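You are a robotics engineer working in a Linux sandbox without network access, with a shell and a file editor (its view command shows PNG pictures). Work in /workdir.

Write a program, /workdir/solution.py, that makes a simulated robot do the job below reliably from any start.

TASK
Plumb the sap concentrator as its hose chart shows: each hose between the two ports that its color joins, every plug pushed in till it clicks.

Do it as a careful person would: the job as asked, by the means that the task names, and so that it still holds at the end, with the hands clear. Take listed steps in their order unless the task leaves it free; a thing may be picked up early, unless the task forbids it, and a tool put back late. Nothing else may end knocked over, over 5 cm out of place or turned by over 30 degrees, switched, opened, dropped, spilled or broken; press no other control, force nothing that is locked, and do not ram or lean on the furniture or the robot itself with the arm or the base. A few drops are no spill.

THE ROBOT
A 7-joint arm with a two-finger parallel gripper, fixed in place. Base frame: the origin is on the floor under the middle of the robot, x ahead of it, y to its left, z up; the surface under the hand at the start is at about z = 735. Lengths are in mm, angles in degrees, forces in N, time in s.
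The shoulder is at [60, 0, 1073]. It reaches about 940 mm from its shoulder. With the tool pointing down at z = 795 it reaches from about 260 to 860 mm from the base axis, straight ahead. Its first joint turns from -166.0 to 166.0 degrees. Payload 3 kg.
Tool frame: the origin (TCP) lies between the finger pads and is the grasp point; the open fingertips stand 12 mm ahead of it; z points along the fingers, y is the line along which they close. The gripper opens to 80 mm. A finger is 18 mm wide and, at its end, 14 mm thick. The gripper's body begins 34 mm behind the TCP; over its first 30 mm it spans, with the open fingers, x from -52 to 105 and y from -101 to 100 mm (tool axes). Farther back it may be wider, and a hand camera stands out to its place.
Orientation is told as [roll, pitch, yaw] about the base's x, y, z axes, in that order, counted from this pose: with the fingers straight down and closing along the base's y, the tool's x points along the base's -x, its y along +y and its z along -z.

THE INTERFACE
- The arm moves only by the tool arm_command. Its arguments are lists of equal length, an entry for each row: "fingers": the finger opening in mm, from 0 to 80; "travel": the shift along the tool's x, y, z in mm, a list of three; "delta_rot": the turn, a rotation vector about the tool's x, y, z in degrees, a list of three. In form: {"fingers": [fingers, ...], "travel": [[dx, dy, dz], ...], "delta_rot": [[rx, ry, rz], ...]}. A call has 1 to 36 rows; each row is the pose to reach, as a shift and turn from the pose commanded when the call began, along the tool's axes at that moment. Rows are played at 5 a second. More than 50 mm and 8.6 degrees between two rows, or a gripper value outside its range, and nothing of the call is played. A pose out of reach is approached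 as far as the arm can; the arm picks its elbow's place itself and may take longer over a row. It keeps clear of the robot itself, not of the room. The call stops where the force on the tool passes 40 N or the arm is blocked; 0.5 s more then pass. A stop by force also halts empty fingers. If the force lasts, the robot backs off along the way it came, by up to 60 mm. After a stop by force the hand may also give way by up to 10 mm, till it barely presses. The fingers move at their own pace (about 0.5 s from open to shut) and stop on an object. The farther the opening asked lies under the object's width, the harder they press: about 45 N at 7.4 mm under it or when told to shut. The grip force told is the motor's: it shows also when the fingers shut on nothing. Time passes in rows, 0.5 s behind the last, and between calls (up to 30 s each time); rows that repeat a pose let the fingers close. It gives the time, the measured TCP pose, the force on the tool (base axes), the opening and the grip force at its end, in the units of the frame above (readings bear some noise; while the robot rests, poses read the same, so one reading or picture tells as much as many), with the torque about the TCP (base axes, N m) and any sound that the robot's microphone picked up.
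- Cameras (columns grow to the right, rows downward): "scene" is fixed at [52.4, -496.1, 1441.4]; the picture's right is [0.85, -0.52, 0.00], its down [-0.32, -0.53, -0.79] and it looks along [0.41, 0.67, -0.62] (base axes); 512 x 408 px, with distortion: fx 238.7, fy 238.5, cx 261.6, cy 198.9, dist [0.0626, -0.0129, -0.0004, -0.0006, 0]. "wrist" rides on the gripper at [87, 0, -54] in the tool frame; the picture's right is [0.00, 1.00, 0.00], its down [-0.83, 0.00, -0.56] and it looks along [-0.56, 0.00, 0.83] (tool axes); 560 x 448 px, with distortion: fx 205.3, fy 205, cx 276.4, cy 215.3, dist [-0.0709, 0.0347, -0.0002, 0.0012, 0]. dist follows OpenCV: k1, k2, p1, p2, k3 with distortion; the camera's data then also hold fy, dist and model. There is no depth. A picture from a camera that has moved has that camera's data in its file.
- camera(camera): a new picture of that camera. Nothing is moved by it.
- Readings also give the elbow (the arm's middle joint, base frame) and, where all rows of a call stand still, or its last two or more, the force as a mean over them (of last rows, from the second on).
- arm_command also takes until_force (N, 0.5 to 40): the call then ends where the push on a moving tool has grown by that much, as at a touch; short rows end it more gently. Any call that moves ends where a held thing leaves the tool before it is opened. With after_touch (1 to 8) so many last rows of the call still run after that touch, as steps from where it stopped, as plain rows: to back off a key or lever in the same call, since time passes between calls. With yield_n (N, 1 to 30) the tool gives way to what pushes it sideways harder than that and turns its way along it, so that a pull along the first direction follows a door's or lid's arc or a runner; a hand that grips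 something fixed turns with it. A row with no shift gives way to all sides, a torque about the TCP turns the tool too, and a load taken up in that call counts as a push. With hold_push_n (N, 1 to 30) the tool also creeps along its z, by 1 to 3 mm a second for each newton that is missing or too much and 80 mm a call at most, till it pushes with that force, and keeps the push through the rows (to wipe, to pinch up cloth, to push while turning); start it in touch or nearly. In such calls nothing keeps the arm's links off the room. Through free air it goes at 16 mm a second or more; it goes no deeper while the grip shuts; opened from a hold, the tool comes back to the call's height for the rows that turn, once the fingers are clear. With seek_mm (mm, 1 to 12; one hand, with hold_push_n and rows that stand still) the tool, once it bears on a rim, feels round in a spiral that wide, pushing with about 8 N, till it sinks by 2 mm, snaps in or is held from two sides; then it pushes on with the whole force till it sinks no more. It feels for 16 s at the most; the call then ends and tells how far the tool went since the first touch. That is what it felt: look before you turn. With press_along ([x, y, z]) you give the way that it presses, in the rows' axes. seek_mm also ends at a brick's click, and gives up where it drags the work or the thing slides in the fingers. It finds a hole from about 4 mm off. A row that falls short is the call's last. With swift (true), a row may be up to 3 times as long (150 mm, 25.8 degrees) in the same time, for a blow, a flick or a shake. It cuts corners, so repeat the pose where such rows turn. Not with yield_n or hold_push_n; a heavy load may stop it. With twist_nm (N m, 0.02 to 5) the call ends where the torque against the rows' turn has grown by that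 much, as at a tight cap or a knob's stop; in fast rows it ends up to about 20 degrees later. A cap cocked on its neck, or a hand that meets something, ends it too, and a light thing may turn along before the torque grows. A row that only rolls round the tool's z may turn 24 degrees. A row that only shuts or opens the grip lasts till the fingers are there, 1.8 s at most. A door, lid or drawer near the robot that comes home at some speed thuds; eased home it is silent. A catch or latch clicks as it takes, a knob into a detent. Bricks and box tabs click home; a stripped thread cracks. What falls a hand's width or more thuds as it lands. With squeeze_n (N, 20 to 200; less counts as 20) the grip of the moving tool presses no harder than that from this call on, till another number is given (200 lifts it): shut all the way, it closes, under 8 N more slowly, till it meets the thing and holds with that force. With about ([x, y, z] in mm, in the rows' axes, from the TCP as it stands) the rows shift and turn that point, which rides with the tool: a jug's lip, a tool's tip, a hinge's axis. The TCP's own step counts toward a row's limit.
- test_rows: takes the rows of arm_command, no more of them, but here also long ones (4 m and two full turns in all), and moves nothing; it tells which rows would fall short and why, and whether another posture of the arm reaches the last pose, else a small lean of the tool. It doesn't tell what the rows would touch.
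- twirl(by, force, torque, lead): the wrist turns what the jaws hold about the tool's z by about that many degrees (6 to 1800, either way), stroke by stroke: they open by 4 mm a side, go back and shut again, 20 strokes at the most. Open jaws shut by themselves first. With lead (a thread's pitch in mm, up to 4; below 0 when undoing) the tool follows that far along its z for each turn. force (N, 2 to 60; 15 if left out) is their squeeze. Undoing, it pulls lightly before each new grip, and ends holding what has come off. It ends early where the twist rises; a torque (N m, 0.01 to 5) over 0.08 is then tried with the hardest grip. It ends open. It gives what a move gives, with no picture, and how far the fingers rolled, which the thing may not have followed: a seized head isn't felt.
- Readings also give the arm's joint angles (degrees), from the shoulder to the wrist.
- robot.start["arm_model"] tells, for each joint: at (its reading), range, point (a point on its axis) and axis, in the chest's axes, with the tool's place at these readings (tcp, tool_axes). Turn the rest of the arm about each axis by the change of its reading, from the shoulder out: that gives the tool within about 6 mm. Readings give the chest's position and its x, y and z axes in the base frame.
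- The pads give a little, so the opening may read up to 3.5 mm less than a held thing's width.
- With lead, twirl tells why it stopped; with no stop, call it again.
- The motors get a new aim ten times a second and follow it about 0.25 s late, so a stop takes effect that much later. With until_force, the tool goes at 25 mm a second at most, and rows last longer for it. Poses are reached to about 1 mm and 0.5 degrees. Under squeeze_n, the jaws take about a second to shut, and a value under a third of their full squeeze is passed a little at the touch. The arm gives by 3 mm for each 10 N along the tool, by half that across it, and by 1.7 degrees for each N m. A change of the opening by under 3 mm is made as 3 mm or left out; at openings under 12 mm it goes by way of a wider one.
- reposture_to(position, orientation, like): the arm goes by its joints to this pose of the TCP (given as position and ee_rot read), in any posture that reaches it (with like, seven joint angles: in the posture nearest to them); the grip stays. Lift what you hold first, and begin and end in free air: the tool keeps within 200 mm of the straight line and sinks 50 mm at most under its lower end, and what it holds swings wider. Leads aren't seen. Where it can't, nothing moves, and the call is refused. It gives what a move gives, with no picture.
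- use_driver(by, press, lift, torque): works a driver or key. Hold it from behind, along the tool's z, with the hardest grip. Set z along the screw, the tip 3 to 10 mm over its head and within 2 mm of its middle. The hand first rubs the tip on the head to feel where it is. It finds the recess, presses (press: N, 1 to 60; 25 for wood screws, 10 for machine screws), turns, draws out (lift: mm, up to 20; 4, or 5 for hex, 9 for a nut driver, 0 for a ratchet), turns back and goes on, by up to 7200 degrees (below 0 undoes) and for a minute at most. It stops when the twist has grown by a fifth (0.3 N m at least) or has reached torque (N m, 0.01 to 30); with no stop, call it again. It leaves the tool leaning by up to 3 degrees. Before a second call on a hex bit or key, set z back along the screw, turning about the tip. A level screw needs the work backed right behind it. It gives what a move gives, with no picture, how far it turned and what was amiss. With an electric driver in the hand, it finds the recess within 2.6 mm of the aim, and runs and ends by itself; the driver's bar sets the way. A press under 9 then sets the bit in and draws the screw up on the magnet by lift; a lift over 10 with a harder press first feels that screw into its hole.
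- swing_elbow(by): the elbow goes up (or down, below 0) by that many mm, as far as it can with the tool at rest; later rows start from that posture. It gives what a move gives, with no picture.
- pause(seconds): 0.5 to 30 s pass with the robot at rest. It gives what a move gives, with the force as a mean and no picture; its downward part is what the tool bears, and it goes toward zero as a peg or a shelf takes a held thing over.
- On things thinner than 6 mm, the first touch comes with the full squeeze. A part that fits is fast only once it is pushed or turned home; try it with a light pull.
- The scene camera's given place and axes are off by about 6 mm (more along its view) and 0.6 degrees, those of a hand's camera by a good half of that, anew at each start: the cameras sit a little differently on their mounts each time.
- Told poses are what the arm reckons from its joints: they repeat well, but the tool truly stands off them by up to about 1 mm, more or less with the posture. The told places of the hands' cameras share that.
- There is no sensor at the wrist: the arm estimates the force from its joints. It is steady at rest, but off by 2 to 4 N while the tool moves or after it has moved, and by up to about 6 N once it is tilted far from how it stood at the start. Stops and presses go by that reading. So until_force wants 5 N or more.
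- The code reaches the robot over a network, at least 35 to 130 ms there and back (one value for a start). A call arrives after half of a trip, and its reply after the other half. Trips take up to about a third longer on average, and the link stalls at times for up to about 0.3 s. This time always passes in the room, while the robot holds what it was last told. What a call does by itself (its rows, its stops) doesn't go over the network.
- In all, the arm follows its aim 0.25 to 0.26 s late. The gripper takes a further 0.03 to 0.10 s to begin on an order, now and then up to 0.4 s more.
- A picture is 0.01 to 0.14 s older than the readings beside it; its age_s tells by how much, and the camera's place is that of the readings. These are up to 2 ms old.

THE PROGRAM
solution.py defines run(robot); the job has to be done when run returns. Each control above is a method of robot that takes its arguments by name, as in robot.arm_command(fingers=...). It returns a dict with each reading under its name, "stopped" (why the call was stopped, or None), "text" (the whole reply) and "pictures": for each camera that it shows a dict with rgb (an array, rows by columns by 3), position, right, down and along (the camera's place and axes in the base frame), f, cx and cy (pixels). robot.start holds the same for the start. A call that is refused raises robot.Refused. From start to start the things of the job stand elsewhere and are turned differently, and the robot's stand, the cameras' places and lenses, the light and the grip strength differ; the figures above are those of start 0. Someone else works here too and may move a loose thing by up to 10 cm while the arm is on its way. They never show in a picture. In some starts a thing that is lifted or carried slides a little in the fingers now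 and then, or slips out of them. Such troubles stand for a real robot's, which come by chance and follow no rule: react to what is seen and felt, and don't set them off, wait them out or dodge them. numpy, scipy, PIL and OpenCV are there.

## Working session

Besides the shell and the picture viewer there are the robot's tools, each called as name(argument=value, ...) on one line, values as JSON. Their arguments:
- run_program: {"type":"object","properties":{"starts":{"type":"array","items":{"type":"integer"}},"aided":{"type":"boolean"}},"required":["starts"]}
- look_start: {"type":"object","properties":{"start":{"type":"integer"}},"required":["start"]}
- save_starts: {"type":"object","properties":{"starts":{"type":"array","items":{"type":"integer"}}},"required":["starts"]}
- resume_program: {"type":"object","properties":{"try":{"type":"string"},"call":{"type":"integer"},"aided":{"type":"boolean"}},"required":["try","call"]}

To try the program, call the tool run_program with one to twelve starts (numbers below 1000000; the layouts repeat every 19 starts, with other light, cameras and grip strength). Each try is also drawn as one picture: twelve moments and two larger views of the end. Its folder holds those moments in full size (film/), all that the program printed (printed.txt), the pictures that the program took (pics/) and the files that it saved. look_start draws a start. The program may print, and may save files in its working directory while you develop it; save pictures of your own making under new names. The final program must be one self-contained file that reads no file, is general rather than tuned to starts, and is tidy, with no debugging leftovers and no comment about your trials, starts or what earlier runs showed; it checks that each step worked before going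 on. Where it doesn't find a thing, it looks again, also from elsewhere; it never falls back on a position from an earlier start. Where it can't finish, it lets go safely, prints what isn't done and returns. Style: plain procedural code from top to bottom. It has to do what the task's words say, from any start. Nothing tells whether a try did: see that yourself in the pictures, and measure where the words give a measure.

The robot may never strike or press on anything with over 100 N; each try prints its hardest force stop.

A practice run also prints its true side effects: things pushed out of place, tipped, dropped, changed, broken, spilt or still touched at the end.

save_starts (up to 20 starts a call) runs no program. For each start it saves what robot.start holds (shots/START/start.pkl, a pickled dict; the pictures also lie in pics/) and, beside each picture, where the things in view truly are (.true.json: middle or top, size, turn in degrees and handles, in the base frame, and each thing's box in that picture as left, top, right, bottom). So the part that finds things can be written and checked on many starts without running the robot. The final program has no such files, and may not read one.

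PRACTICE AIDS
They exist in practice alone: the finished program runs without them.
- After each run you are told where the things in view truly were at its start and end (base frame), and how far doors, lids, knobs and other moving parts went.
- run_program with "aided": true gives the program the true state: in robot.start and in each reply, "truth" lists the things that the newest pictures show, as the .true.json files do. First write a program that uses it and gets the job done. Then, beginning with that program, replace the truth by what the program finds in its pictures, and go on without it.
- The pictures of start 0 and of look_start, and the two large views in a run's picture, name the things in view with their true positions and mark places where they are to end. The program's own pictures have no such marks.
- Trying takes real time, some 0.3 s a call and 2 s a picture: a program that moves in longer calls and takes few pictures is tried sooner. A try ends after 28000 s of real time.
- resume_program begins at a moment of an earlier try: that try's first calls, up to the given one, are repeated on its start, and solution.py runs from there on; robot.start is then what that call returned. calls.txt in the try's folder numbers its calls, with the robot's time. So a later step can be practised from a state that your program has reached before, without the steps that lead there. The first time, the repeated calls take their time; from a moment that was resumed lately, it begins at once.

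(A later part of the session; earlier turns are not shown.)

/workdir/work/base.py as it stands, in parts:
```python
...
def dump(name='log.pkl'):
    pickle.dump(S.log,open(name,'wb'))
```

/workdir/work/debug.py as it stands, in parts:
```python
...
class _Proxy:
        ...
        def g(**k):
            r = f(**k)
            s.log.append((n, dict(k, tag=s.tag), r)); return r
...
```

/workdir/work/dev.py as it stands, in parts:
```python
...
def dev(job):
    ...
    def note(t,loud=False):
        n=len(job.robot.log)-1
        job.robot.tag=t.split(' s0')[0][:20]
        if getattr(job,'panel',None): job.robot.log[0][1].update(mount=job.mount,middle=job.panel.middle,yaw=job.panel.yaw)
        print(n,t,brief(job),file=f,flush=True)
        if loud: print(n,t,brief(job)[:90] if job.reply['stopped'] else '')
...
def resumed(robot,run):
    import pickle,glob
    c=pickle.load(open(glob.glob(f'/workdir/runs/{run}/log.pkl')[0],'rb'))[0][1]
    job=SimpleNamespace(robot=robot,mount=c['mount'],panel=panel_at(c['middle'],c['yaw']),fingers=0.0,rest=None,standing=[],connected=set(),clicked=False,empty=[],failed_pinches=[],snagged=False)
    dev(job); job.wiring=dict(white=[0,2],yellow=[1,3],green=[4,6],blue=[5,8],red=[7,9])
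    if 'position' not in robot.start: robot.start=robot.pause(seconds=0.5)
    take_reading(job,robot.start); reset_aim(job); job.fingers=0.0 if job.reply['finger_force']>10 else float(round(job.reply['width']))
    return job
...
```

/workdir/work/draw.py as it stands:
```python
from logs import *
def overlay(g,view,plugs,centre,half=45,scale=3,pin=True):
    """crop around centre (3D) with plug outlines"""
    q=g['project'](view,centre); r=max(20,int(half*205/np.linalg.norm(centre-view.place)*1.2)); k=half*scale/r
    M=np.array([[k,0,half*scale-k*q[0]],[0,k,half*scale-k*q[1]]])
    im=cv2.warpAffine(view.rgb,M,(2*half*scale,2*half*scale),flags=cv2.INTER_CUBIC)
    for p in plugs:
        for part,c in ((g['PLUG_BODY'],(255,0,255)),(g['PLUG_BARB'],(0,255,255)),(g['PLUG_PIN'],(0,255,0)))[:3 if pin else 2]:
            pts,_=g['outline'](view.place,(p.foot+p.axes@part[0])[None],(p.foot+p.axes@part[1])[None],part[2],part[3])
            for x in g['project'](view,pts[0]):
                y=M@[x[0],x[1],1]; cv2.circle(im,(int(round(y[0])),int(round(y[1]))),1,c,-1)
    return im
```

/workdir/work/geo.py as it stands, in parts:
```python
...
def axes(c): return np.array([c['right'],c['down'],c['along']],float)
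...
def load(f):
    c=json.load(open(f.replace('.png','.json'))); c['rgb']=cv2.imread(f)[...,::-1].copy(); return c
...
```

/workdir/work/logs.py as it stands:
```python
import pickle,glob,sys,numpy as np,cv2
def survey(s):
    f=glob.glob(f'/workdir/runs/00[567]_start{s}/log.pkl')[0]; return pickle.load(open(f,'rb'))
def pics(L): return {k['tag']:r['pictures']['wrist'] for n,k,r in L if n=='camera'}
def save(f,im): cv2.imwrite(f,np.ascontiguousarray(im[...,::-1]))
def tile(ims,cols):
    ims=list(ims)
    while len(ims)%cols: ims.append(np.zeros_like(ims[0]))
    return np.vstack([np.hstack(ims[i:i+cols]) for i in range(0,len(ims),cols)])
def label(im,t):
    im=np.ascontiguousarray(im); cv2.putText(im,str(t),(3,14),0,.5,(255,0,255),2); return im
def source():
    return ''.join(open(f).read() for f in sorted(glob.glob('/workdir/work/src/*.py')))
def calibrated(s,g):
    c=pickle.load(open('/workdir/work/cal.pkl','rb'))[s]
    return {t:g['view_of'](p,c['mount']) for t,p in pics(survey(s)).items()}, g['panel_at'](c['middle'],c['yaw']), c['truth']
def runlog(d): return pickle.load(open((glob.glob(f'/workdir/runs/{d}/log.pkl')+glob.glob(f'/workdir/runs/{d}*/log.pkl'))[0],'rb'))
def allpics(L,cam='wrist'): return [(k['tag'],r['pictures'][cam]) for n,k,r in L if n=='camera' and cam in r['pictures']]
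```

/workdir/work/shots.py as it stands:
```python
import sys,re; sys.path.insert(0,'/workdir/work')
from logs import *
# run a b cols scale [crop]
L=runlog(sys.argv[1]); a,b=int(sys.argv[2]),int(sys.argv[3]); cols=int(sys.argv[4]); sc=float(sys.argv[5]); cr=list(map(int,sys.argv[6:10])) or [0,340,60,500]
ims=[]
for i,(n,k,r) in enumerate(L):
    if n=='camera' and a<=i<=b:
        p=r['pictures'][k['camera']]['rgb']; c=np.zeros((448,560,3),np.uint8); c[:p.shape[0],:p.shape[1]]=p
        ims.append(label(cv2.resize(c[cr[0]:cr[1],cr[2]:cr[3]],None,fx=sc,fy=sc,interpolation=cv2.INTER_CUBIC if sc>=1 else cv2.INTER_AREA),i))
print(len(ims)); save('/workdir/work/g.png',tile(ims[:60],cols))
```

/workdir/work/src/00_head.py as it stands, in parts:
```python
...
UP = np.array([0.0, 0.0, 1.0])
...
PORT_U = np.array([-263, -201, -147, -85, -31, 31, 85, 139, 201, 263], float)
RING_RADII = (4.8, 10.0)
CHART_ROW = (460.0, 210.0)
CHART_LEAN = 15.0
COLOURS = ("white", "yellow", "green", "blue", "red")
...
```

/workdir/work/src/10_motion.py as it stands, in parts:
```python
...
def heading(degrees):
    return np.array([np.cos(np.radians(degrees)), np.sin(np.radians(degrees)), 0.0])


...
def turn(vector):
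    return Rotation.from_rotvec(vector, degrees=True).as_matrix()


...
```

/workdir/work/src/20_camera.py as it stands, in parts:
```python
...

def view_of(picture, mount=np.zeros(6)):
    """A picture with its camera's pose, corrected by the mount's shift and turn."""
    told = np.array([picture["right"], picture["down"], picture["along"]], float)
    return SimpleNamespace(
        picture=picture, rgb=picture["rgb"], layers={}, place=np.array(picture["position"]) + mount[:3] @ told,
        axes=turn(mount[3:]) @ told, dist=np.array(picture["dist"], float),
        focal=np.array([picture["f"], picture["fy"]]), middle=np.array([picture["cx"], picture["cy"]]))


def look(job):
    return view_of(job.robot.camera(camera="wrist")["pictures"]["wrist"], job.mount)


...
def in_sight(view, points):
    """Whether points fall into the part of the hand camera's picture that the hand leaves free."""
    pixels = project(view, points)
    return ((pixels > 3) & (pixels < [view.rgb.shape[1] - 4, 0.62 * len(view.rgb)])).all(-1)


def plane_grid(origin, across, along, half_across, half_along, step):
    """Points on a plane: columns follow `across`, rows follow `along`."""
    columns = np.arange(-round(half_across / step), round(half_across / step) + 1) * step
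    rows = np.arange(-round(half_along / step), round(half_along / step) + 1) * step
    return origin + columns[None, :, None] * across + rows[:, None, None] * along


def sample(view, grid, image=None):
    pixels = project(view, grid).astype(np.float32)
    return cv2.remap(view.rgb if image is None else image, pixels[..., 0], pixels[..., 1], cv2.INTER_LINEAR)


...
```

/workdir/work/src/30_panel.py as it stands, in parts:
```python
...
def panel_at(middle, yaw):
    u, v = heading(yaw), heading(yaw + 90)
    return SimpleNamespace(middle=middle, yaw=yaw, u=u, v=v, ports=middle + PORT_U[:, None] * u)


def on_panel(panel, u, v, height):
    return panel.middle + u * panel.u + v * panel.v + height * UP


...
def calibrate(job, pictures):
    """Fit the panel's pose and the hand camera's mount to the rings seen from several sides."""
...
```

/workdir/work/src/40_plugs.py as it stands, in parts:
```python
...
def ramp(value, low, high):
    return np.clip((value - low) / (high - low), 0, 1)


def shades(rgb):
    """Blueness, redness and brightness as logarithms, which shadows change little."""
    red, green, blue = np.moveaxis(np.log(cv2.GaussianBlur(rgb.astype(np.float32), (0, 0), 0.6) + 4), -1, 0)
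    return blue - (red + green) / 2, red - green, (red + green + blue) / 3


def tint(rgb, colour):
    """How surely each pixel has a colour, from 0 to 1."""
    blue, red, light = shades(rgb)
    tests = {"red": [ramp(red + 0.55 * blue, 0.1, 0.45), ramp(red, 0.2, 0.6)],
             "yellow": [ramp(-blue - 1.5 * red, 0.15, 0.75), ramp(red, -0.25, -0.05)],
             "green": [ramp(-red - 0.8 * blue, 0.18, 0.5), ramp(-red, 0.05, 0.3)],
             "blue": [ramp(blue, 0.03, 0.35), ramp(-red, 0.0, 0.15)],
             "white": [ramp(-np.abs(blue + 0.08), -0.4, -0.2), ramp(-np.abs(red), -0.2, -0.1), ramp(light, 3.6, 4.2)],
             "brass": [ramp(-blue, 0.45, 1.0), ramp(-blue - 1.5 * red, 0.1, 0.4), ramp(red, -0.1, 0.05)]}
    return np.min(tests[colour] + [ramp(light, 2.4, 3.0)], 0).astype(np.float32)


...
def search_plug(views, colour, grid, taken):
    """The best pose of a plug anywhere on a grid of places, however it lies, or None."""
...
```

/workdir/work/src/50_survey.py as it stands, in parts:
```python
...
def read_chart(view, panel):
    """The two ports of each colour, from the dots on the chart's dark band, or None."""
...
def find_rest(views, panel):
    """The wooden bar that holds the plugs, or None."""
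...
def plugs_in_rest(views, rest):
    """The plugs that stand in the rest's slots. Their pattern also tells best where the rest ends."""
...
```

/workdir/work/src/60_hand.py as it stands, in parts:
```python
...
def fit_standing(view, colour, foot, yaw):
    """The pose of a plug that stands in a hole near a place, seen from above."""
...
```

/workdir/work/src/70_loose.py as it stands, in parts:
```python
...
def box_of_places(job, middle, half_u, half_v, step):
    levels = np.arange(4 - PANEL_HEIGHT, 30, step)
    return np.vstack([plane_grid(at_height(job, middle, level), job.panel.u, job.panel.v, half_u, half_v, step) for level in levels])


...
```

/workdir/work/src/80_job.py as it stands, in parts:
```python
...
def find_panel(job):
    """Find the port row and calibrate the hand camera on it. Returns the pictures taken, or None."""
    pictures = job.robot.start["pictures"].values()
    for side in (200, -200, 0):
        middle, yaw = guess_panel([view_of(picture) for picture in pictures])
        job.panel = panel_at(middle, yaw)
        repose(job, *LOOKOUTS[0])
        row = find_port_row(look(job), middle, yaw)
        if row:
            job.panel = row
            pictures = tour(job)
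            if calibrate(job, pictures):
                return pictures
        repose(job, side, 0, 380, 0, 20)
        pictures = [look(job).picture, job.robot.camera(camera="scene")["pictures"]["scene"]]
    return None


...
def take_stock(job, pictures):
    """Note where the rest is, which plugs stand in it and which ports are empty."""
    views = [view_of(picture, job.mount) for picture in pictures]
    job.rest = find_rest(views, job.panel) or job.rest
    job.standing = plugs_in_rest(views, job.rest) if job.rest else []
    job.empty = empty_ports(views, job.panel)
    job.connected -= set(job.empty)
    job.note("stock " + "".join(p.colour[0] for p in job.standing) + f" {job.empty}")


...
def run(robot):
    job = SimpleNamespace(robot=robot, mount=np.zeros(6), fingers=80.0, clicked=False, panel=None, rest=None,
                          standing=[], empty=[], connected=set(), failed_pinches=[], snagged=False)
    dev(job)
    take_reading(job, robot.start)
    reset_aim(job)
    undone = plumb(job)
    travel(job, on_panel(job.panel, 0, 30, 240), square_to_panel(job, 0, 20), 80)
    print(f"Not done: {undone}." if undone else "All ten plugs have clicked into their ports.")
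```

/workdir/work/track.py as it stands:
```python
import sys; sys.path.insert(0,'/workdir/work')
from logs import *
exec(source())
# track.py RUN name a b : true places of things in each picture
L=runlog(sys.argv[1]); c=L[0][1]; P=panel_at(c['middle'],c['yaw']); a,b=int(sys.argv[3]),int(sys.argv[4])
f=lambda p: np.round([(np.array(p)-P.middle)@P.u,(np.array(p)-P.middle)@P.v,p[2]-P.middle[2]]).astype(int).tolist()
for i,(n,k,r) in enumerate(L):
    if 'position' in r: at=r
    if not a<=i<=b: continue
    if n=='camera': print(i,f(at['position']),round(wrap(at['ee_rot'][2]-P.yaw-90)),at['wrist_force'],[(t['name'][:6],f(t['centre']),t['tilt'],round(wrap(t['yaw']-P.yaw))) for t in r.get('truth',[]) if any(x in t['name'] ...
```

View /workdir/work/g.png

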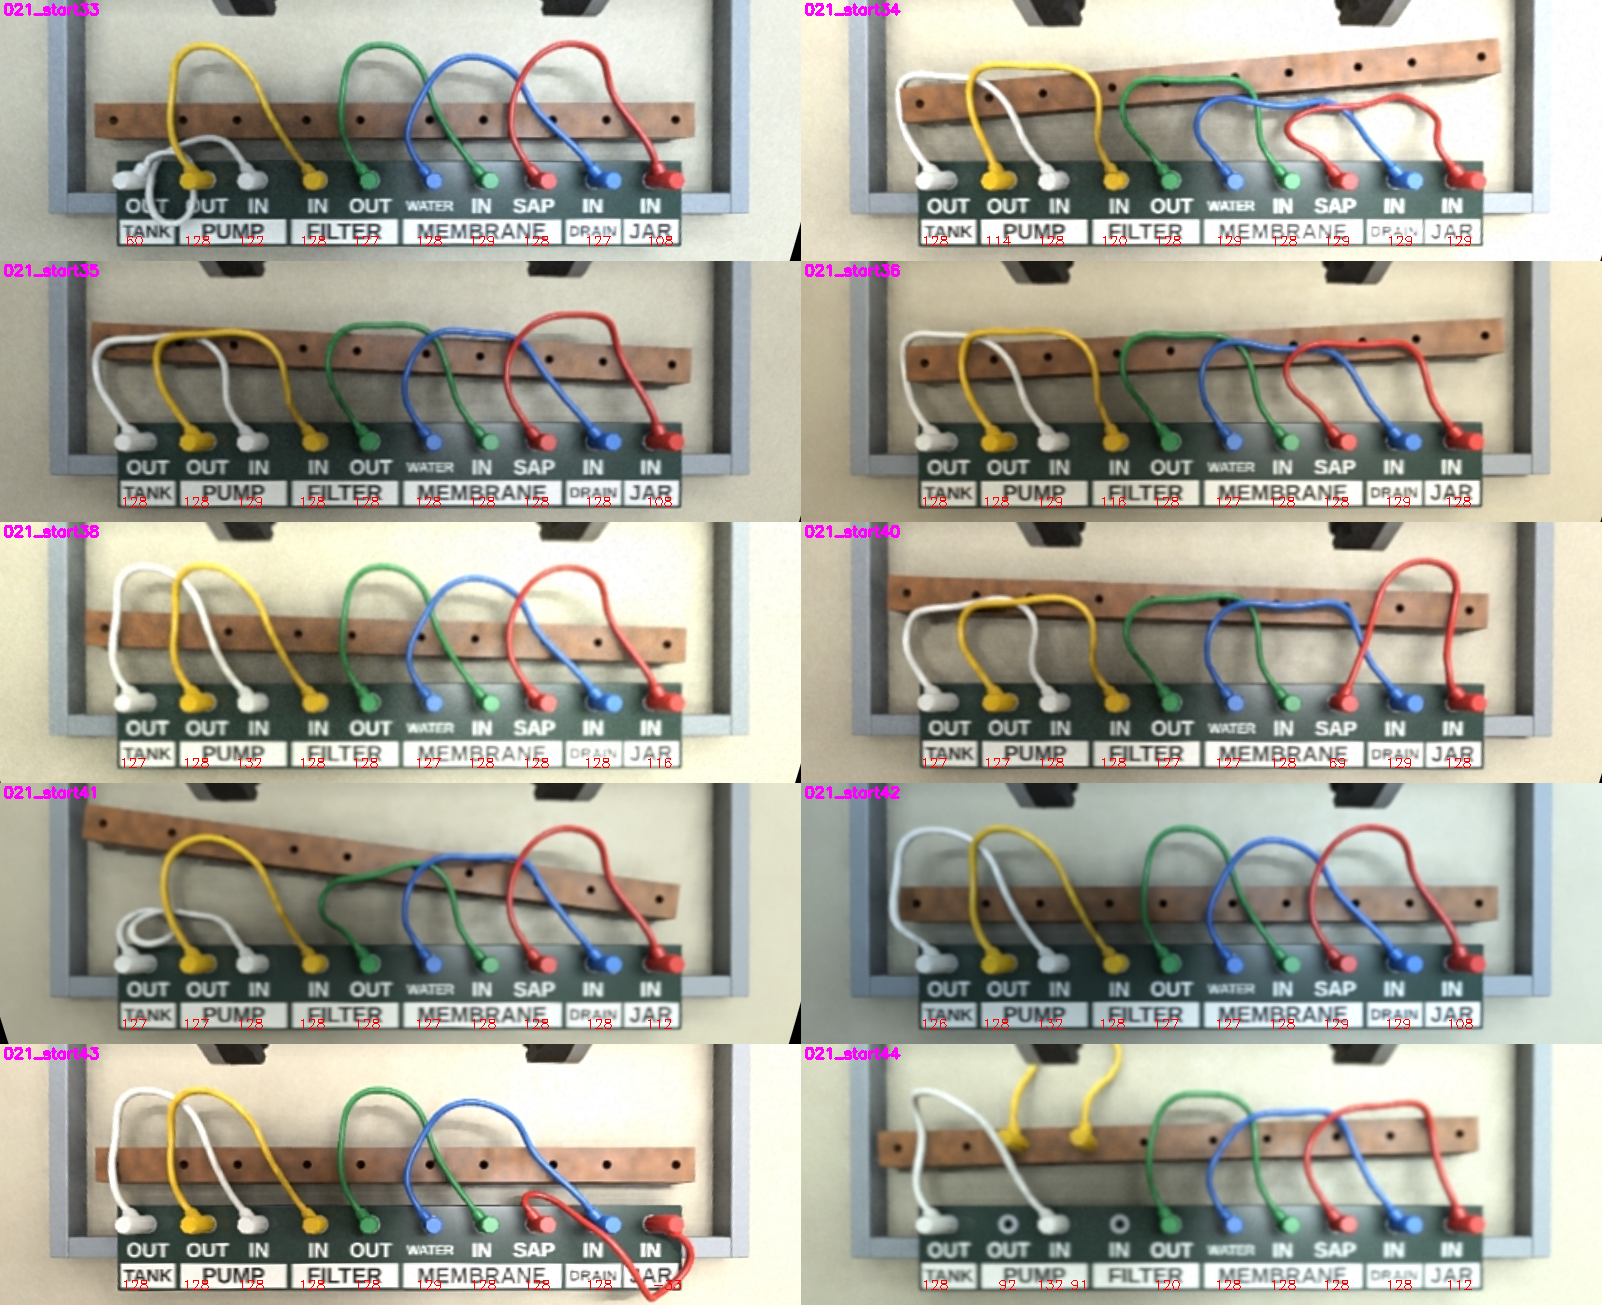

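```bash
cd /workdir; cat > work/b4.py <<'E'
import sys; sys.path.insert(0,'/workdir/work')
from draw import *
exec(source()); g=globals()
P=pickle.load(open('/workdir/work/picks.pkl','rb')); R=[]
L=runlog('021_start44'); c=L[0][1]
for i in (56,70,126):
    t=[t for t in L[i][2]['truth'] if t['name']=='yellow hose plug'][0]
    P.append(dict(run='44',i=i,colour='yellow',at=np.array(t['centre'])-4.5*heading(t['yaw']+90),pics=[L[i][2]['pictures']['wrist']],mount=c['mount'],middle=c['middle'],yaw=c['yaw']))
for p in P:
    v=view_of(p['pics'][0],p['mount'])
    hole=np.r_[p['at'][:2],p['middle'][2]]
    a=fit_standing(v,p['colour'],hole,p['yaw'])
    top=plane_grid(a.foot+30*a.axes[:,2],heading(0),heading(90),5,5,1.0)
    cov=(sample(v,top,tint(v.rgb,p['colour']))>0.3).mean()
    R.append((cov,a.score,label(overlay(g,v,[a],hole+15*UP,25,3,False),f"{p['run'][-2:]} {a.score:.2f} {cov:.2f}")))
print(np.percentile([r[0] for r in R],[0,5,10,20,50]))
save('/workdir/work/g.png',tile([r[2] for r in sorted(R,key=lambda r:r[0])[:20]]+[r[2] for r in sorted(R,key=lambda r:r[1])[:20]],10))
E
python3 work/b4.py
```

```text
[0.43801653 1.         1.         1.         1.        ]
```

View /workdir/work/g.png

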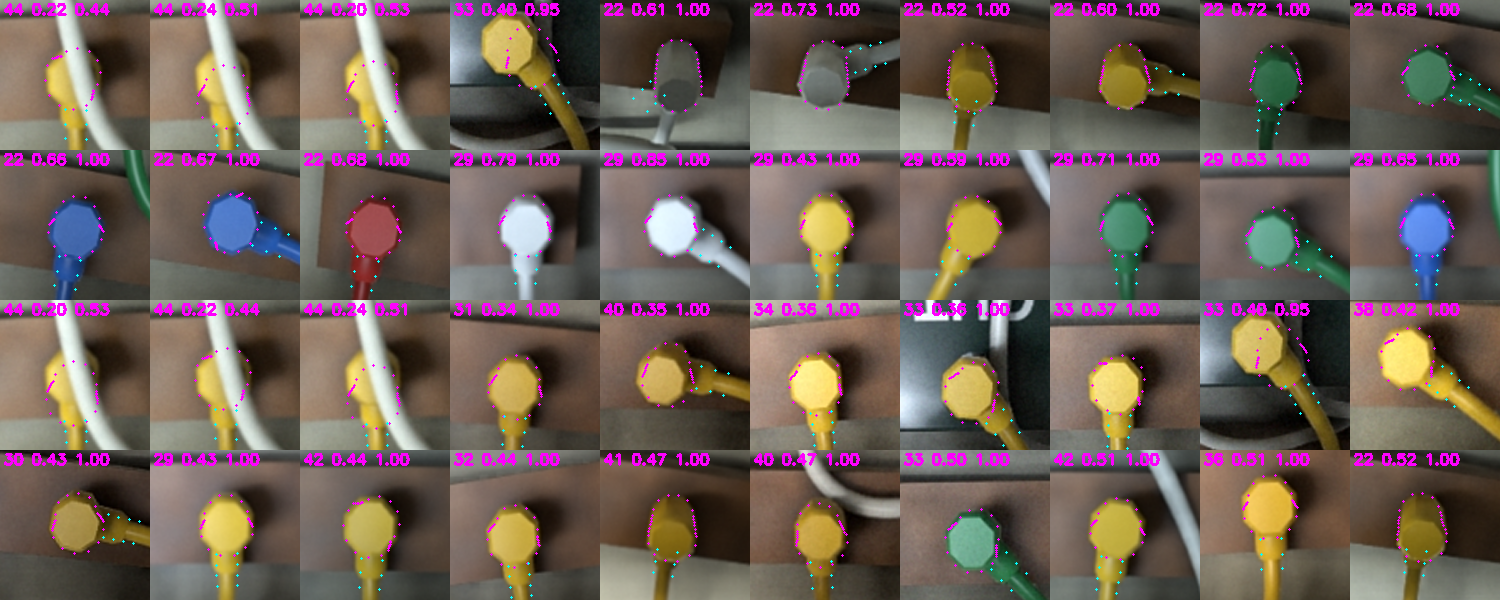

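```bash
cd /workdir; cat > work/b5.py <<'E'
import sys,os; sys.path.insert(0,'/workdir/work')
from draw import *
exec(source()); g=globals()
P=pickle.load(open('/workdir/work/picks.pkl','rb'))
runs=sorted(set(p['run'] for p in P))
np.set_printoptions(precision=2,suppress=True,linewidth=200)
seen=set()
for run in runs:
    s=run.split('start')[1]
    if s in seen: continue
    seen.add(s)
    L=runlog(run); c=L[0][1]; Pn=panel_at(c['middle'],c['yaw'])
    V=[view_of(r['pictures']['wrist'],c['mount']) for n,k,r in L[:15] if n=='camera' and k['camera']=='wrist']
    W=[]
    for v in V:
        grid=plane_grid(on_panel(Pn,0,-55,0),Pn.u,Pn.v,285,9,2.0); ok=in_sight(v,grid)
        x=sample(v,grid,np.dstack(shades(v.rgb)))[ok]; raw=sample(v,grid)[ok]
        if len(x)<50: continue
        x=x[(x[:,2]>np.median(x[:,2]))&(raw.max(1)<240)]; W.append(x)
    W=np.vstack(W); w=np.median(W,0)
    out=f"{run} n{len(W):5d} strip {w}"
    for col in ('white','yellow'):
        X=[]
        for p in P:
            if p['run']==run and p['colour']==col:
                v=view_of(p['pics'][0],p['mount']); t=p['truth']; q=np.array(t['centre'])-4.5*heading(t['yaw']+90)+25*UP
                X.append(np.median(sample(v,plane_grid(q,heading(0),heading(90),4,4,1.0),np.dstack(shades(v.rgb))).reshape(-1,3),0))
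        if X: out+=f" {col} {np.mean(X,0)}"
    p=[p for p in P if p['run']==run][0]; v=view_of(p['pics'][0],p['mount']); q=np.r_[p['at'][:2],Pn.middle[2]]-30*Pn.u*np.sign((p['at']-Pn.middle)@Pn.u)
    out+=f" wood {np.median(sample(v,plane_grid(q,Pn.u,Pn.v,8,6,1.0),np.dstack(shades(v.rgb))).reshape(-1,3),0)}"
    v=V[0]; out+=f" table {np.median(sample(v,plane_grid(on_panel(Pn,0,-110,-26),Pn.u,Pn.v,200,10,5.0),np.dstack(shades(v.rgb))).reshape(-1,3),0)}"
    print(out)
E
python3 work/b5.py
```

```text
016_start22 n 3374 strip [ 0.03 -0.07  5.24] white [-0.03 -0.05  4.43] yellow [-1.4   0.16  4.4 ] wood [-0.25  0.18  4.23] table [-0.06 -0.04  5.04]
016_start29 n 2716 strip [ 0.09 -0.08  5.35] white [ 0.1  -0.08  5.47] yellow [-0.94  0.11  5.01] wood [-0.05  0.1   4.92] table [ 0.01 -0.04  5.26]
016_start30 n 4706 strip [ 0.   -0.02  5.22] white [ 0.01 -0.02  4.86] yellow [-0.93  0.17  4.62] wood [-0.22  0.21  4.25] table [-0.09  0.02  5.08]
016_start31 n 3865 strip [-0.02 -0.    5.32] white [-0.01 -0.01  5.37] yellow [-0.98  0.18  4.93] wood [-0.19  0.17  4.85] table [-0.12  0.03  5.2 ]
016_start32 n 4933 strip [ 0.01 -0.02  5.31] white [ 0.03 -0.03  5.28] yellow [-1.02  0.16  4.87] wood [-0.12  0.12  4.7 ] table [-0.07  0.    5.21]
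017_start14 n 2808 strip [-0.02 -0.02  5.35] white [-0.01 -0.03  5.41] wood [-0.18  0.14  4.82] table [-0.12  0.01  5.35]
017_start2 n 4041 strip [-0.06  0.    5.27] wood [-0.45  0.31  4.19] table [-0.17  0.04  5.16]
017_start4 n 3254 strip [-0.06  0.    5.31] white [-0.05 -0.    5.34] wood [-0.23  0.18  4.7 ] table [-0.17  0.04  5.24]
017_start5 n 2978 strip [ 0.04 -0.06  5.32] wood [-0.31  0.22  4.35] table [-0.05 -0.03  5.22]
018_start1 n 3501 strip [-0.08  0.04  5.26] white [-0.08  0.04  5.15] wood [-0.25  0.23  4.56] table [-0.18  0.08  5.15]
018_start18 n 1943 strip [-0.01 -0.02  5.4 ] wood [-0.36  0.26  4.56] table [-0.1   0.01  5.4 ]
021_start33 n 2621 strip [ 0.04 -0.05  5.35] white [ 0.01 -0.02  5.55] yellow [-0.75  0.12  5.13] wood [-0.1   0.11  5.03] table [-0.05 -0.01  5.29]
021_start34 n 1727 strip [-0.02 -0.    5.38] white [-0.   -0.    5.55] yellow [-0.82  0.12  5.21] wood [-0.16  0.15  5.05] table [-0.11  0.03  5.46]
021_start35 n 3533 strip [-0.01 -0.02  5.31] white [-0.   -0.02  5.31] yellow [-1.15  0.18  4.81] wood [-0.23  0.2   4.69] table [-0.1   0.02  5.18]
021_start36 n 2532 strip [-0.09  0.02  5.28] white [-0.07  0.01  5.39] yellow [-1.2   0.21  4.87] wood [-0.26  0.2   4.8 ] table [-0.18  0.05  5.29]
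021_start38 n 1194 strip [-0.06 -0.01  5.38] white [-0.03 -0.01  5.52] yellow [-0.86  0.13  5.19] wood [-0.22  0.15  5.01] table [-0.15  0.02  5.41]
021_start39 n 1048 strip [-0.17  0.12  5.26] yellow [-1.35  0.33  4.82] wood [-0.34  0.3   4.83] table [-0.27  0.16  5.36]
021_start40 n 3223 strip [-0.04  0.01  5.33] white [-0.03  0.    5.34] yellow [-0.89  0.19  4.91] wood [-0.22  0.19  4.83] table [-0.14  0.04  5.27]
021_start41 n 3384 strip [-0.02 -0.03  5.32] white [-0.1  -0.    4.43] yellow [-1.52  0.21  4.36] wood [-0.3   0.22  4.39] table [-0.12  0.01  5.22]
021_start42 n 3317 strip [ 0.07 -0.09  5.24] white [ 0.09 -0.1   5.4 ] yellow [-0.86  0.09  4.95] wood [-0.07  0.07  4.71] table [-0.01 -0.06  5.11]
021_start43 n 2295 strip [-0.05  0.02  5.37] white [-0.02  0.01  5.52] yellow [-1.15  0.21  4.99] wood [-0.23  0.2   4.97] table [-0.15  0.06  5.3 ]
021_start44 n 1889 strip [-0.   -0.05  5.39] white [ 0.01 -0.02  5.53] wood [-0.16  0.11  5.06] table [-0.1  -0.02  5.37]
```

```bash
cd /workdir; python3 - <<'E'
import re
def sub(f,a,b,n=1):
    f='/workdir/work/src/'+f; s=open(f).read(); assert s.count(a)>=1,(f,a); open(f,'w').write(s.replace(a,b) if n==0 else s.replace(a,b,n))
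sub('20_camera.py','''def view_of(picture, mount=np.zeros(6)):
    """A picture with its camera's pose, corrected by the mount's shift and turn."""
    told = np.array([picture["right"], picture["down"], picture["along"]], float)
    return SimpleNamespace(
        picture=picture, rgb=picture["rgb"], layers={}, place''','''def view_of(picture, mount=np.zeros(6), gains=np.ones(3)):
    """A picture with its camera's pose, corrected for the mount's shift and turn and for the colour cast."""
    told = np.array([picture["right"], picture["down"], picture["along"]], float)
    rgb = np.rint(np.minimum(picture["rgb"] * gains, 255)).astype(np.uint8)
    return SimpleNamespace(
        picture=picture, rgb=rgb, layers={}, place''')
sub('20_camera.py','["wrist"], job.mount)','["wrist"], job.mount, job.gains)')
sub('80_job.py','view_of(picture, job.mount) for','view_of(picture, job.mount, job.gains) for')
sub('80_job.py','''            if calibrate(job, pictures):
''','''            if calibrate(job, pictures):
                job.gains = white_balance([view_of(picture, job.mount) for picture in pictures], job.panel)
''')
sub('80_job.py','mount=np.zeros(6), fingers','mount=np.zeros(6), gains=np.ones(3), fingers')
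s=open('/workdir/work/src/30_panel.py').read().rstrip('\n')+'''


def white_balance(views, panel):
    """The gain for each colour channel that makes the panel's label strip white."""
    strip = plane_grid(on_panel(panel, 0, LABEL_V, 0), panel.u, panel.v, PORT_U[-1], 9, 2.0)
    pixels = np.vstack([sample(view, strip)[in_sight(view, strip)] for view in views]).astype(float)
    pixels = pixels[pixels.max(1) < 245]
    white = np.median(pixels[pixels.sum(1) >= np.percentile(pixels.sum(1), 70)], 0)
    return np.clip(white.max() / white, 1.0, 1.5)

'''
open('/workdir/work/src/30_panel.py','w').write(s)
sub('00_head.py','RING_RADII = (4.8, 10.0)\n','RING_RADII = (4.8, 10.0)\nLABEL_V = -55.0\n')
sub('40_plugs.py','ramp(-blue - 1.5 * red, 0.15, 0.75), ramp(red, -0.25, -0.05)','ramp(-blue - 1.5 * red, 0.15, 0.6), ramp(red, -0.2, 0.0)')
sub('40_plugs.py','ramp(-np.abs(blue + 0.08), -0.4, -0.2)','ramp(-np.abs(blue + 0.05), -0.4, -0.2)')
s=open('/workdir/work/dev.py').read()
s=s.replace("mount=job.mount,middle","mount=job.mount,gains=job.gains,middle").replace("mount=c['mount'],panel","mount=c['mount'],gains=c.get('gains',np.ones(3)),panel").replace("mount=np.zeros(6), fingers","mount=np.zeros(6), gains=np.ones(3), fingers")
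open('/workdir/work/dev.py','w').write(s)
E
cat > work/b6.py <<'E'
# regression: stock + chart + loose search over full-run logs
import sys,os,re; sys.path.insert(0,'/workdir/work')
from draw import *
exec(source()); g=globals()
np.set_printoptions(precision=2,suppress=True,linewidth=200)
G={}
for d in sorted(glob.glob('/workdir/runs/0[12]*_start*'))[int(sys.argv[1])::2]:
    run=os.path.basename(d)
    if int(run[:3])<16 or not os.path.exists(d+'/notes.txt') or not os.path.exists(d+'/log.pkl'): continue
    L=pickle.load(open(d+'/log.pkl','rb')); c=L[0][1]
    N=open(d+'/notes.txt').read().split('\n')
    if 'mount' not in c or not re.match(r'1\d stock',N[0]): continue
    Pn=panel_at(c['middle'],c['yaw']); n0=int(N[0].split()[0])
    cams=[i for i,(n,k,r) in enumerate(L) if n=='camera']; pic=lambda i: L[i][2]['pictures']['wrist']
    tourp=lambda n:[pic(i) for i in [i for i in cams if i<=n][-6:]]
    gains=white_balance([view_of(p,c['mount']) for p in tourp(n0)],Pn); G[run]=gains
    V=[view_of(p,c['mount'],gains) for p in tourp(n0)]
    rest=find_rest(V,Pn); st=plugs_in_rest(V,rest)
    out=f"{run} {gains} {''.join(p.colour[0] for p in st)} min {min(p.score for p in st):.2f}"
    m=re.match(r'(\d+) \[0',N[1])
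    if m:
        w=read_chart(view_of(pic([i for i in cams if i<=int(m[1])][-1]),c['mount'],gains),Pn); out+=' chart '+str(w and sum(w.values(),[])==[0,2,1,3,4,6,5,8,7,9])
    print(out)
    for line in N:
        m=re.match(r'(\d+) loose (\w+) s([\d.]+)',line)
        if not m: continue
        ii=[i for i in cams if i<=int(m[1])][-3:]; V=[view_of(pic(i),c['mount'],gains) for i in ii]
        u,v,h=[float(x) for x in re.search(r'uvh \[(.*?)\]',line)[1].split()]; pl=on_panel(Pn,u,v,h)
        T=[t for i in ii for t in L[i][2].get('truth',[]) if t['name']==m[2]+' hose plug']; t=min(T,key=lambda t:np.linalg.norm(t['centre']-pl))
        taken=[np.array(x['centre'])-5*UP for x in T if np.linalg.norm(np.array(x['centre'])-t['centre'])>10]
        job=SimpleNamespace(panel=Pn)
        q=search_plug(V,m[2],box_of_places(job,pl+[5,5,0],50,50,2.5),taken)
        print('    ',m[1],m[2],'old',m[3],f"new {q.score:.2f}",(q.foot+q.axes@[0,4.5,5]-t['centre']).round(),'tilt',round(np.degrees(np.arccos(q.axes[2,2]))),t['tilt'])
pickle.dump(G,open(f'/workdir/work/gains{sys.argv[1]}.pkl','wb'))
E
(OMP_NUM_THREADS=1 python3 work/b6.py 0 > /tmp/0.txt & OMP_NUM_THREADS=1 python3 work/b6.py 1 > /tmp/1.txt; wait); cat /tmp/0.txt /tmp/1.txt
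```

```text
019_start1 [1.   1.03 1.07] wyyggbbrr min 0.41
     32 white old 1.01 new 1.01 [-0.  1.  0.] tilt 89 90
019_start2 [1.   1.   1.06] wwyyggbbr min 0.40
     34 red old 0.81 new 0.79 [-0. -0.  0.] tilt 91 90
     92 red old 0.89 new 0.85 [-0.  0. -0.] tilt 90 90
     145 red old 0.91 new 0.88 [-1. -0. -1.] tilt 90 90
     201 red old 0.92 new 0.90 [-0.  0. -2.] tilt 90 90
     259 red old 0.93 new 0.90 [-1.  0. -2.] tilt 90 90
     313 red old 0.87 new 0.84 [-0. -0. -1.] tilt 90 90
020_start14 [1.02 1.   1.03] wyyggbbrr min 0.37
     33 white old 0.87 new 0.85 [-1. -0.  1.] tilt 91 90
     86 white old 0.54 new 0.57 [ 5. -1.  6.] tilt 119 90
020_start4 [1.   1.   1.05] wyyggbbrr min 0.36
     32 white old 0.92 new 0.88 [-1. -0.  1.] tilt 74 76
     87 white old 0.81 new 0.80 [-1. -1.  1.] tilt 80 82
021_start33 [1.06 1.01 1.  ] wyyggbbrr min 0.42 chart True
     35 white old 0.83 new 0.82 [-2.  1.  1.] tilt 91 90
     88 white old 0.56 new 0.57 [-0.  1. -1.] tilt 88 90
     237 yellow old 0.45 new 0.52 [-0.  1. -1.] tilt 8 4
     289 yellow old 0.58 new 0.61 [-0.  0. -0.] tilt 4 2
     365 yellow old 0.61 new 0.64 [-0.  1. -0.] tilt 4 1
     496 green old 0.64 new 0.69 [-1.  1. -0.] tilt 21 20
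021_start35 [1.02 1.   1.01] wwyyggbbrr min 0.39 chart True
021_start39 [1.   1.1  1.24] wyyggbbrr min 0.31 chart True
     36 white old 0.71 new 0.99 [-1.  1.  0.] tilt 90 90
     86 white old 0.46 new 0.59 [-8. -3.  2.] tilt 73 90
     125 white old 0.46 new 0.61 [-9. -3.  3.] tilt 74 90
     163 white old 0.44 new 0.55 [-1.  1. -0.] tilt 79 90
     209 white old 0.71 new 0.96 [-1.  0.  1.] tilt 131 131
     239 white old 0.73 new 0.97 [-2.  0.  1.] tilt 130 131
     465 white old 0.70 new 0.97 [-2.  0.  1.] tilt 130 131
     495 white old 0.72 new 0.96 [-1.  0.  1.] tilt 130 131
     526 white old 0.71 new 0.96 [-2. -0.  1.] tilt 131 131
     558 white old 0.68 new 0.97 [-1. -0.  1.] tilt 131 131
     589 white old 0.72 new 0.96 [-1.  0.  1.] tilt 130 131
     619 white old 0.71 new 0.97 [-1.  0.  1.] tilt 130 131
     663 white old 0.72 new 0.95 [-2. -0.  1.] tilt 130 131
     695 white old 0.73 new 0.97 [-2.  0.  1.] tilt 130 131
     725 white old 0.74 new 0.97 [-1.  0.  1.] tilt 130 131
     755 white old 0.69 new 0.98 [-1.  0.  1.] tilt 130 131
     785 white old 0.67 new 0.97 [-1.  0.  1.] tilt 131 131
     816 white old 0.72 new 0.99 [-1.  0.  1.] tilt 130 131
021_start41 [1.02 1.   1.03] wwyyggbbrr min 0.42 chart True
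021_start43 [1.   1.02 1.06] wwyyggbbr min 0.38 chart True
     208 red old 0.63 new 0.61 [-1.  1.  1.] tilt 91 90
     256 red old 0.83 new 0.83 [-1.  0. -2.] tilt 21 22
     303 red old 0.72 new 0.71 [-1.  2. -1.] tilt 87 90
     367 red old 0.73 new 0.73 [ 0.  1. -1.] tilt 89 90
019_start14 [1.02 1.   1.02] wyyggbbrr min 0.38
     32 white old 0.85 new 0.84 [-1. -0.  1.] tilt 91 90
     86 white old 0.90 new 0.93 [ 0. -0.  1.] tilt 90 90
     146 white old 0.91 new 0.94 [ 1. -0.  1.] tilt 89 90
     196 white old 0.89 new 0.92 [ 1. -0.  0.] tilt 88 90
     249 white old 0.91 new 0.94 [ 0. -1.  1.] tilt 89 90
     302 white old 0.90 new 0.92 [ 0. -1.  1.] tilt 91 90
019_start4 [1.   1.   1.06] wyyggbbrr min 0.38
     32 white old 0.97 new 0.94 [-1. -0.  2.] tilt 74 76
     87 white old 0.84 new 0.80 [-1.  0. -1.] tilt 84 86
     189 white old 0.72 new 0.72 [-1. -1.  0.] tilt 64 68
020_start2 [1.   1.   1.05] wwyyggbbr min 0.39
     33 red old 0.88 new 0.84 [ 0. -0. -0.] tilt 91 90
     87 red old 0.87 new 0.86 [-1. -1. -1.] tilt 87 90
020_start5 [1.08 1.01 1.  ] wwyyggbbr min 0.40
     32 red old 0.57 new 0.58 [-2.  1.  1.] tilt 90 90
     89 red old 0.85 new 0.87 [-1.  1. -1.] tilt 89 90
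021_start34 [1.   1.   1.02] wwyyggbbrr min 0.38 chart True
021_start36 [1.   1.01 1.09] wwyyggbbrr min 0.37 chart True
021_start38 [1.01 1.   1.06] wwyyggbbrr min 0.36 chart True
021_start40 [1.   1.01 1.04] wwyyggbbr min 0.39 chart True
     224 red old 0.89 new 0.84 [-0. -1. -1.] tilt 92 90
     280 red old 0.87 new 0.88 [-1. -0. -1.] tilt 90 90
021_start42 [1.13 1.03 1.  ] wyyggbbrr min 0.39 chart True
     35 white old 0.84 new 0.87 [0. 1. 1.] tilt 76 76
     90 white old 0.67 new 0.71 [ 0. -0. -0.] tilt 76 82
021_start44 [1.05 1.   1.02] wwyyggbbrr min 0.39 chart True
```

```bash
cd /workdir; cut -c1-110 runs/021_start39/notes.txt | head -22; python3 work/track.py 021_start39 "white hose p" 80 215 | awk 'NR%3==1' | cut -c1-170;  python3 work/shots.py 021_start39 80 210 8 0.48 0 400 60 500
```

```text
14 stock yyggbbrr [0, 1, 2, 3, 4, 5, 6, 7, 8, 9] t=15.7 uvh=[-313.    81.1  158.9] w=80.0 F=[1.5, -2.5, 1.6]  
17 [0, 2, 1, 3, 4, 6, 5, 8, 7, 9] t=22.7 uvh=[-2.000e-01  6.460e+01  2.394e+02] w=80.0 F=[-0.5, -1.7, 2.5]  
36 loose white s0.71 uvh [-424.   81.  -18.] tilt 90 top 59 barb -31 el 14 t=40.1 uvh=[-430.2   62.1   85.4] w
36 plan 165 pinch 83 slant 79 [4. 0. 8.] 24.0 wall (-369, -10, 0) t=40.1 uvh=[-430.2   62.1   85.4] w=80.0 F=[
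49 upright 0.18 [0.17 0.28 0.19 0.34 0.21 0.2 ] t=75.9 uvh=[-383.7  -10.5   84.6] w=16.8 F=[-0.1, -0.1, -1.9] 
68 stock yyggbbrr [0, 1, 2, 3, 4, 5, 6, 7, 8, 9] t=105.1 uvh=[-310.2   80.3  160.3] w=80.0 F=[0.0, -1.7, 0.6] 
86 loose white s0.46 uvh [-228.  -69.   22.] tilt 63 top -24 barb -158 el 53 t=121.4 uvh=[-235.3  -69.7   84.7
86 plan 89 pinch 46 slant -37 [0. 0. 0.] 21.0 wall (-210, -68, 90) t=121.4 uvh=[-235.3  -69.7   84.7] w=80.0 F
91 pinch failed t=133.7 uvh=[-213.2  -73.4   25.9] w=0.0 F=[-1.0, -1.6, 1.5]  mean force: [-0.9, -1.6, 1.47]
107 stock wyyggbbrr [0, 1, 2, 3, 4, 5, 6, 7, 8, 9] t=152.7 uvh=[-310.6   80.2  159.1] w=80.0 F=[1.0, -0.1, 0.9
125 loose white s0.46 uvh [-247.  -52.   11.] tilt 81 top 151 barb 59 el 16 t=169.2 uvh=[-236.5  -69.7   84.4]
125 plan 143 pinch 70 slant 69 [4.   0.   6.75] 24.0 wall (-369, 20, 0) t=169.2 uvh=[-236.5  -69.7   84.4] w=8
129 pinch failed t=179.0 uvh=[-277.9  -41.9   27.4] w=31.5 F=[-0.6, -0.9, 3.5] stopped in row 3: the force on 
145 stock yyggbbrr [0, 1, 2, 3, 4, 5, 6, 7, 8, 9] t=197.4 uvh=[-309.2   80.2  161. ] w=79.9 F=[-1.0, -0.8, 0.6
163 loose white s0.44 uvh [-251.  -62.   12.] tilt 85 top 149 barb 53 el 45 t=214.7 uvh=[-240.1  -78.3   85.7]
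163 plan 147 pinch 82 slant 97 [4.  0.  5.5] 24.0 wall (-369, -10, 0) t=214.7 uvh=[-240.1  -78.3   85.7] w=79.
177 upright 0.17 [0.21 0.2  0.26 0.19 0.19 0.25] t=248.8 uvh=[-384.7   -9.9   85.2] w=0.0 F=[-0.6, -2.8, -0.1]
191 stock yyggbbrr [0, 1, 2, 3, 4, 5, 6, 7, 8, 9] t=266.4 uvh=[-309.7   79.4  159. ] w=80.0 F=[-0.8, -2.1, -0.
209 loose white s0.71 uvh [-392.    2.   -1.] tilt 130 top 82 barb 8 el 18 t=282.8 uvh=[-395.9  -14.4   84.9] 
221 stock yyggbbrr [0, 1, 2, 3, 4, 5, 6, 7, 8, 9] t=299.1 uvh=[-310.2   78.8  159.3] w=80.0 F=[-0.1, -1.0, 1.3
239 loose white s0.73 uvh [-392.    2.   -0.] tilt 130 top 82 barb 8 el 18 t=316.6 uvh=[-396.1  -13.8   84.6] 
251 stock yyggbbrr [0, 1, 2, 3, 4, 5, 6, 7, 8, 9] t=332.4 uvh=[-310.5   79.5  159. ] w=80.0 F=[1.0, -1.1, 2.3]
80 [-263, 100, 170] 0 [0.3, -1.6, -0.1] [('white ', [-248, -52, 9], 90, -114), ('white ', [-223, 66, 5], 3, 42)]
86 [-235, -70, 85] 0 [0.8, -1.2, 0.7] [('white ', [-248, -52, 9], 90, -114), ('white ', [-223, 66, 5], 3, 42)]
101 [140, 40, 99] -40 [0.1, -3.0, 1.2] []
107 [-311, 80, 159] 0 [1.0, -0.1, 0.9] [('white ', [-248, -52, 9], 90, -114), ('white ', [-223, 66, 5], 3, 42)]
113 [-222, -30, 169] 0 [-0.9, -0.2, 1.9] [('white ', [-248, -52, 9], 90, -114), ('white ', [-223, 66, 5], 3, 42)]
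119 [-222, 101, 169] 0 [0.0, 0.9, 1.9] [('white ', [-248, -52, 9], 90, -114), ('white ', [-223, 66, 5], 3, 42)]
125 [-237, -70, 84] 0 [-1.2, 0.3, 1.1] [('white ', [-248, -52, 9], 90, -114), ('white ', [-223, 66, 5], 3, 42)]
139 [140, 40, 100] -40 [0.5, -1.3, 0.9] []
145 [-309, 80, 161] 0 [-1.0, -0.8, 0.6] [('white ', [-251, -62, 9], 90, -115), ('white ', [-224, 66, 5], 3, 49)]
151 [-263, -30, 171] 0 [0.0, 0.6, 0.0] [('white ', [-251, -62, 9], 90, -115), ('white ', [-224, 66, 5], 3, 49)]
157 [-263, 100, 171] 0 [-0.4, -1.6, 3.1] [('white ', [-251, -62, 9], 90, -115), ('white ', [-224, 66, 5], 3, 49)]
163 [-240, -78, 86] 0 [-1.4, 0.0, 1.5] [('white ', [-251, -62, 9], 90, -115), ('white ', [-224, 66, 5], 3, 49)]
183 [311, 80, 159] 0 [-1.3, 0.7, 1.4] []
189 [-140, 40, 100] 40 [0.5, -2.2, 1.2] [('white ', [-390, 3, -2], 131, 113), ('white ', [-223, 67, 5], 4, 19)]
195 [-340, -30, 169] 0 [-1.0, -0.4, 1.1] [('white ', [-390, 3, -2], 131, 113), ('white ', [-223, 67, 5], 4, 19)]
201 [-92, 99, 169] 0 [0.0, -2.1, -0.4] [('white ', [-390, 3, -2], 131, 113), ('white ', [-223, 67, 5], 4, 19)]
207 [-336, 56, 84] 0 [0.3, -0.7, 1.0] [('white ', [-390, 3, -2], 131, 113), ('white ', [-223, 67, 5], 4, 19)]
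213 [310, 79, 159] 0 [-0.5, -1.8, 2.6] []
50
```

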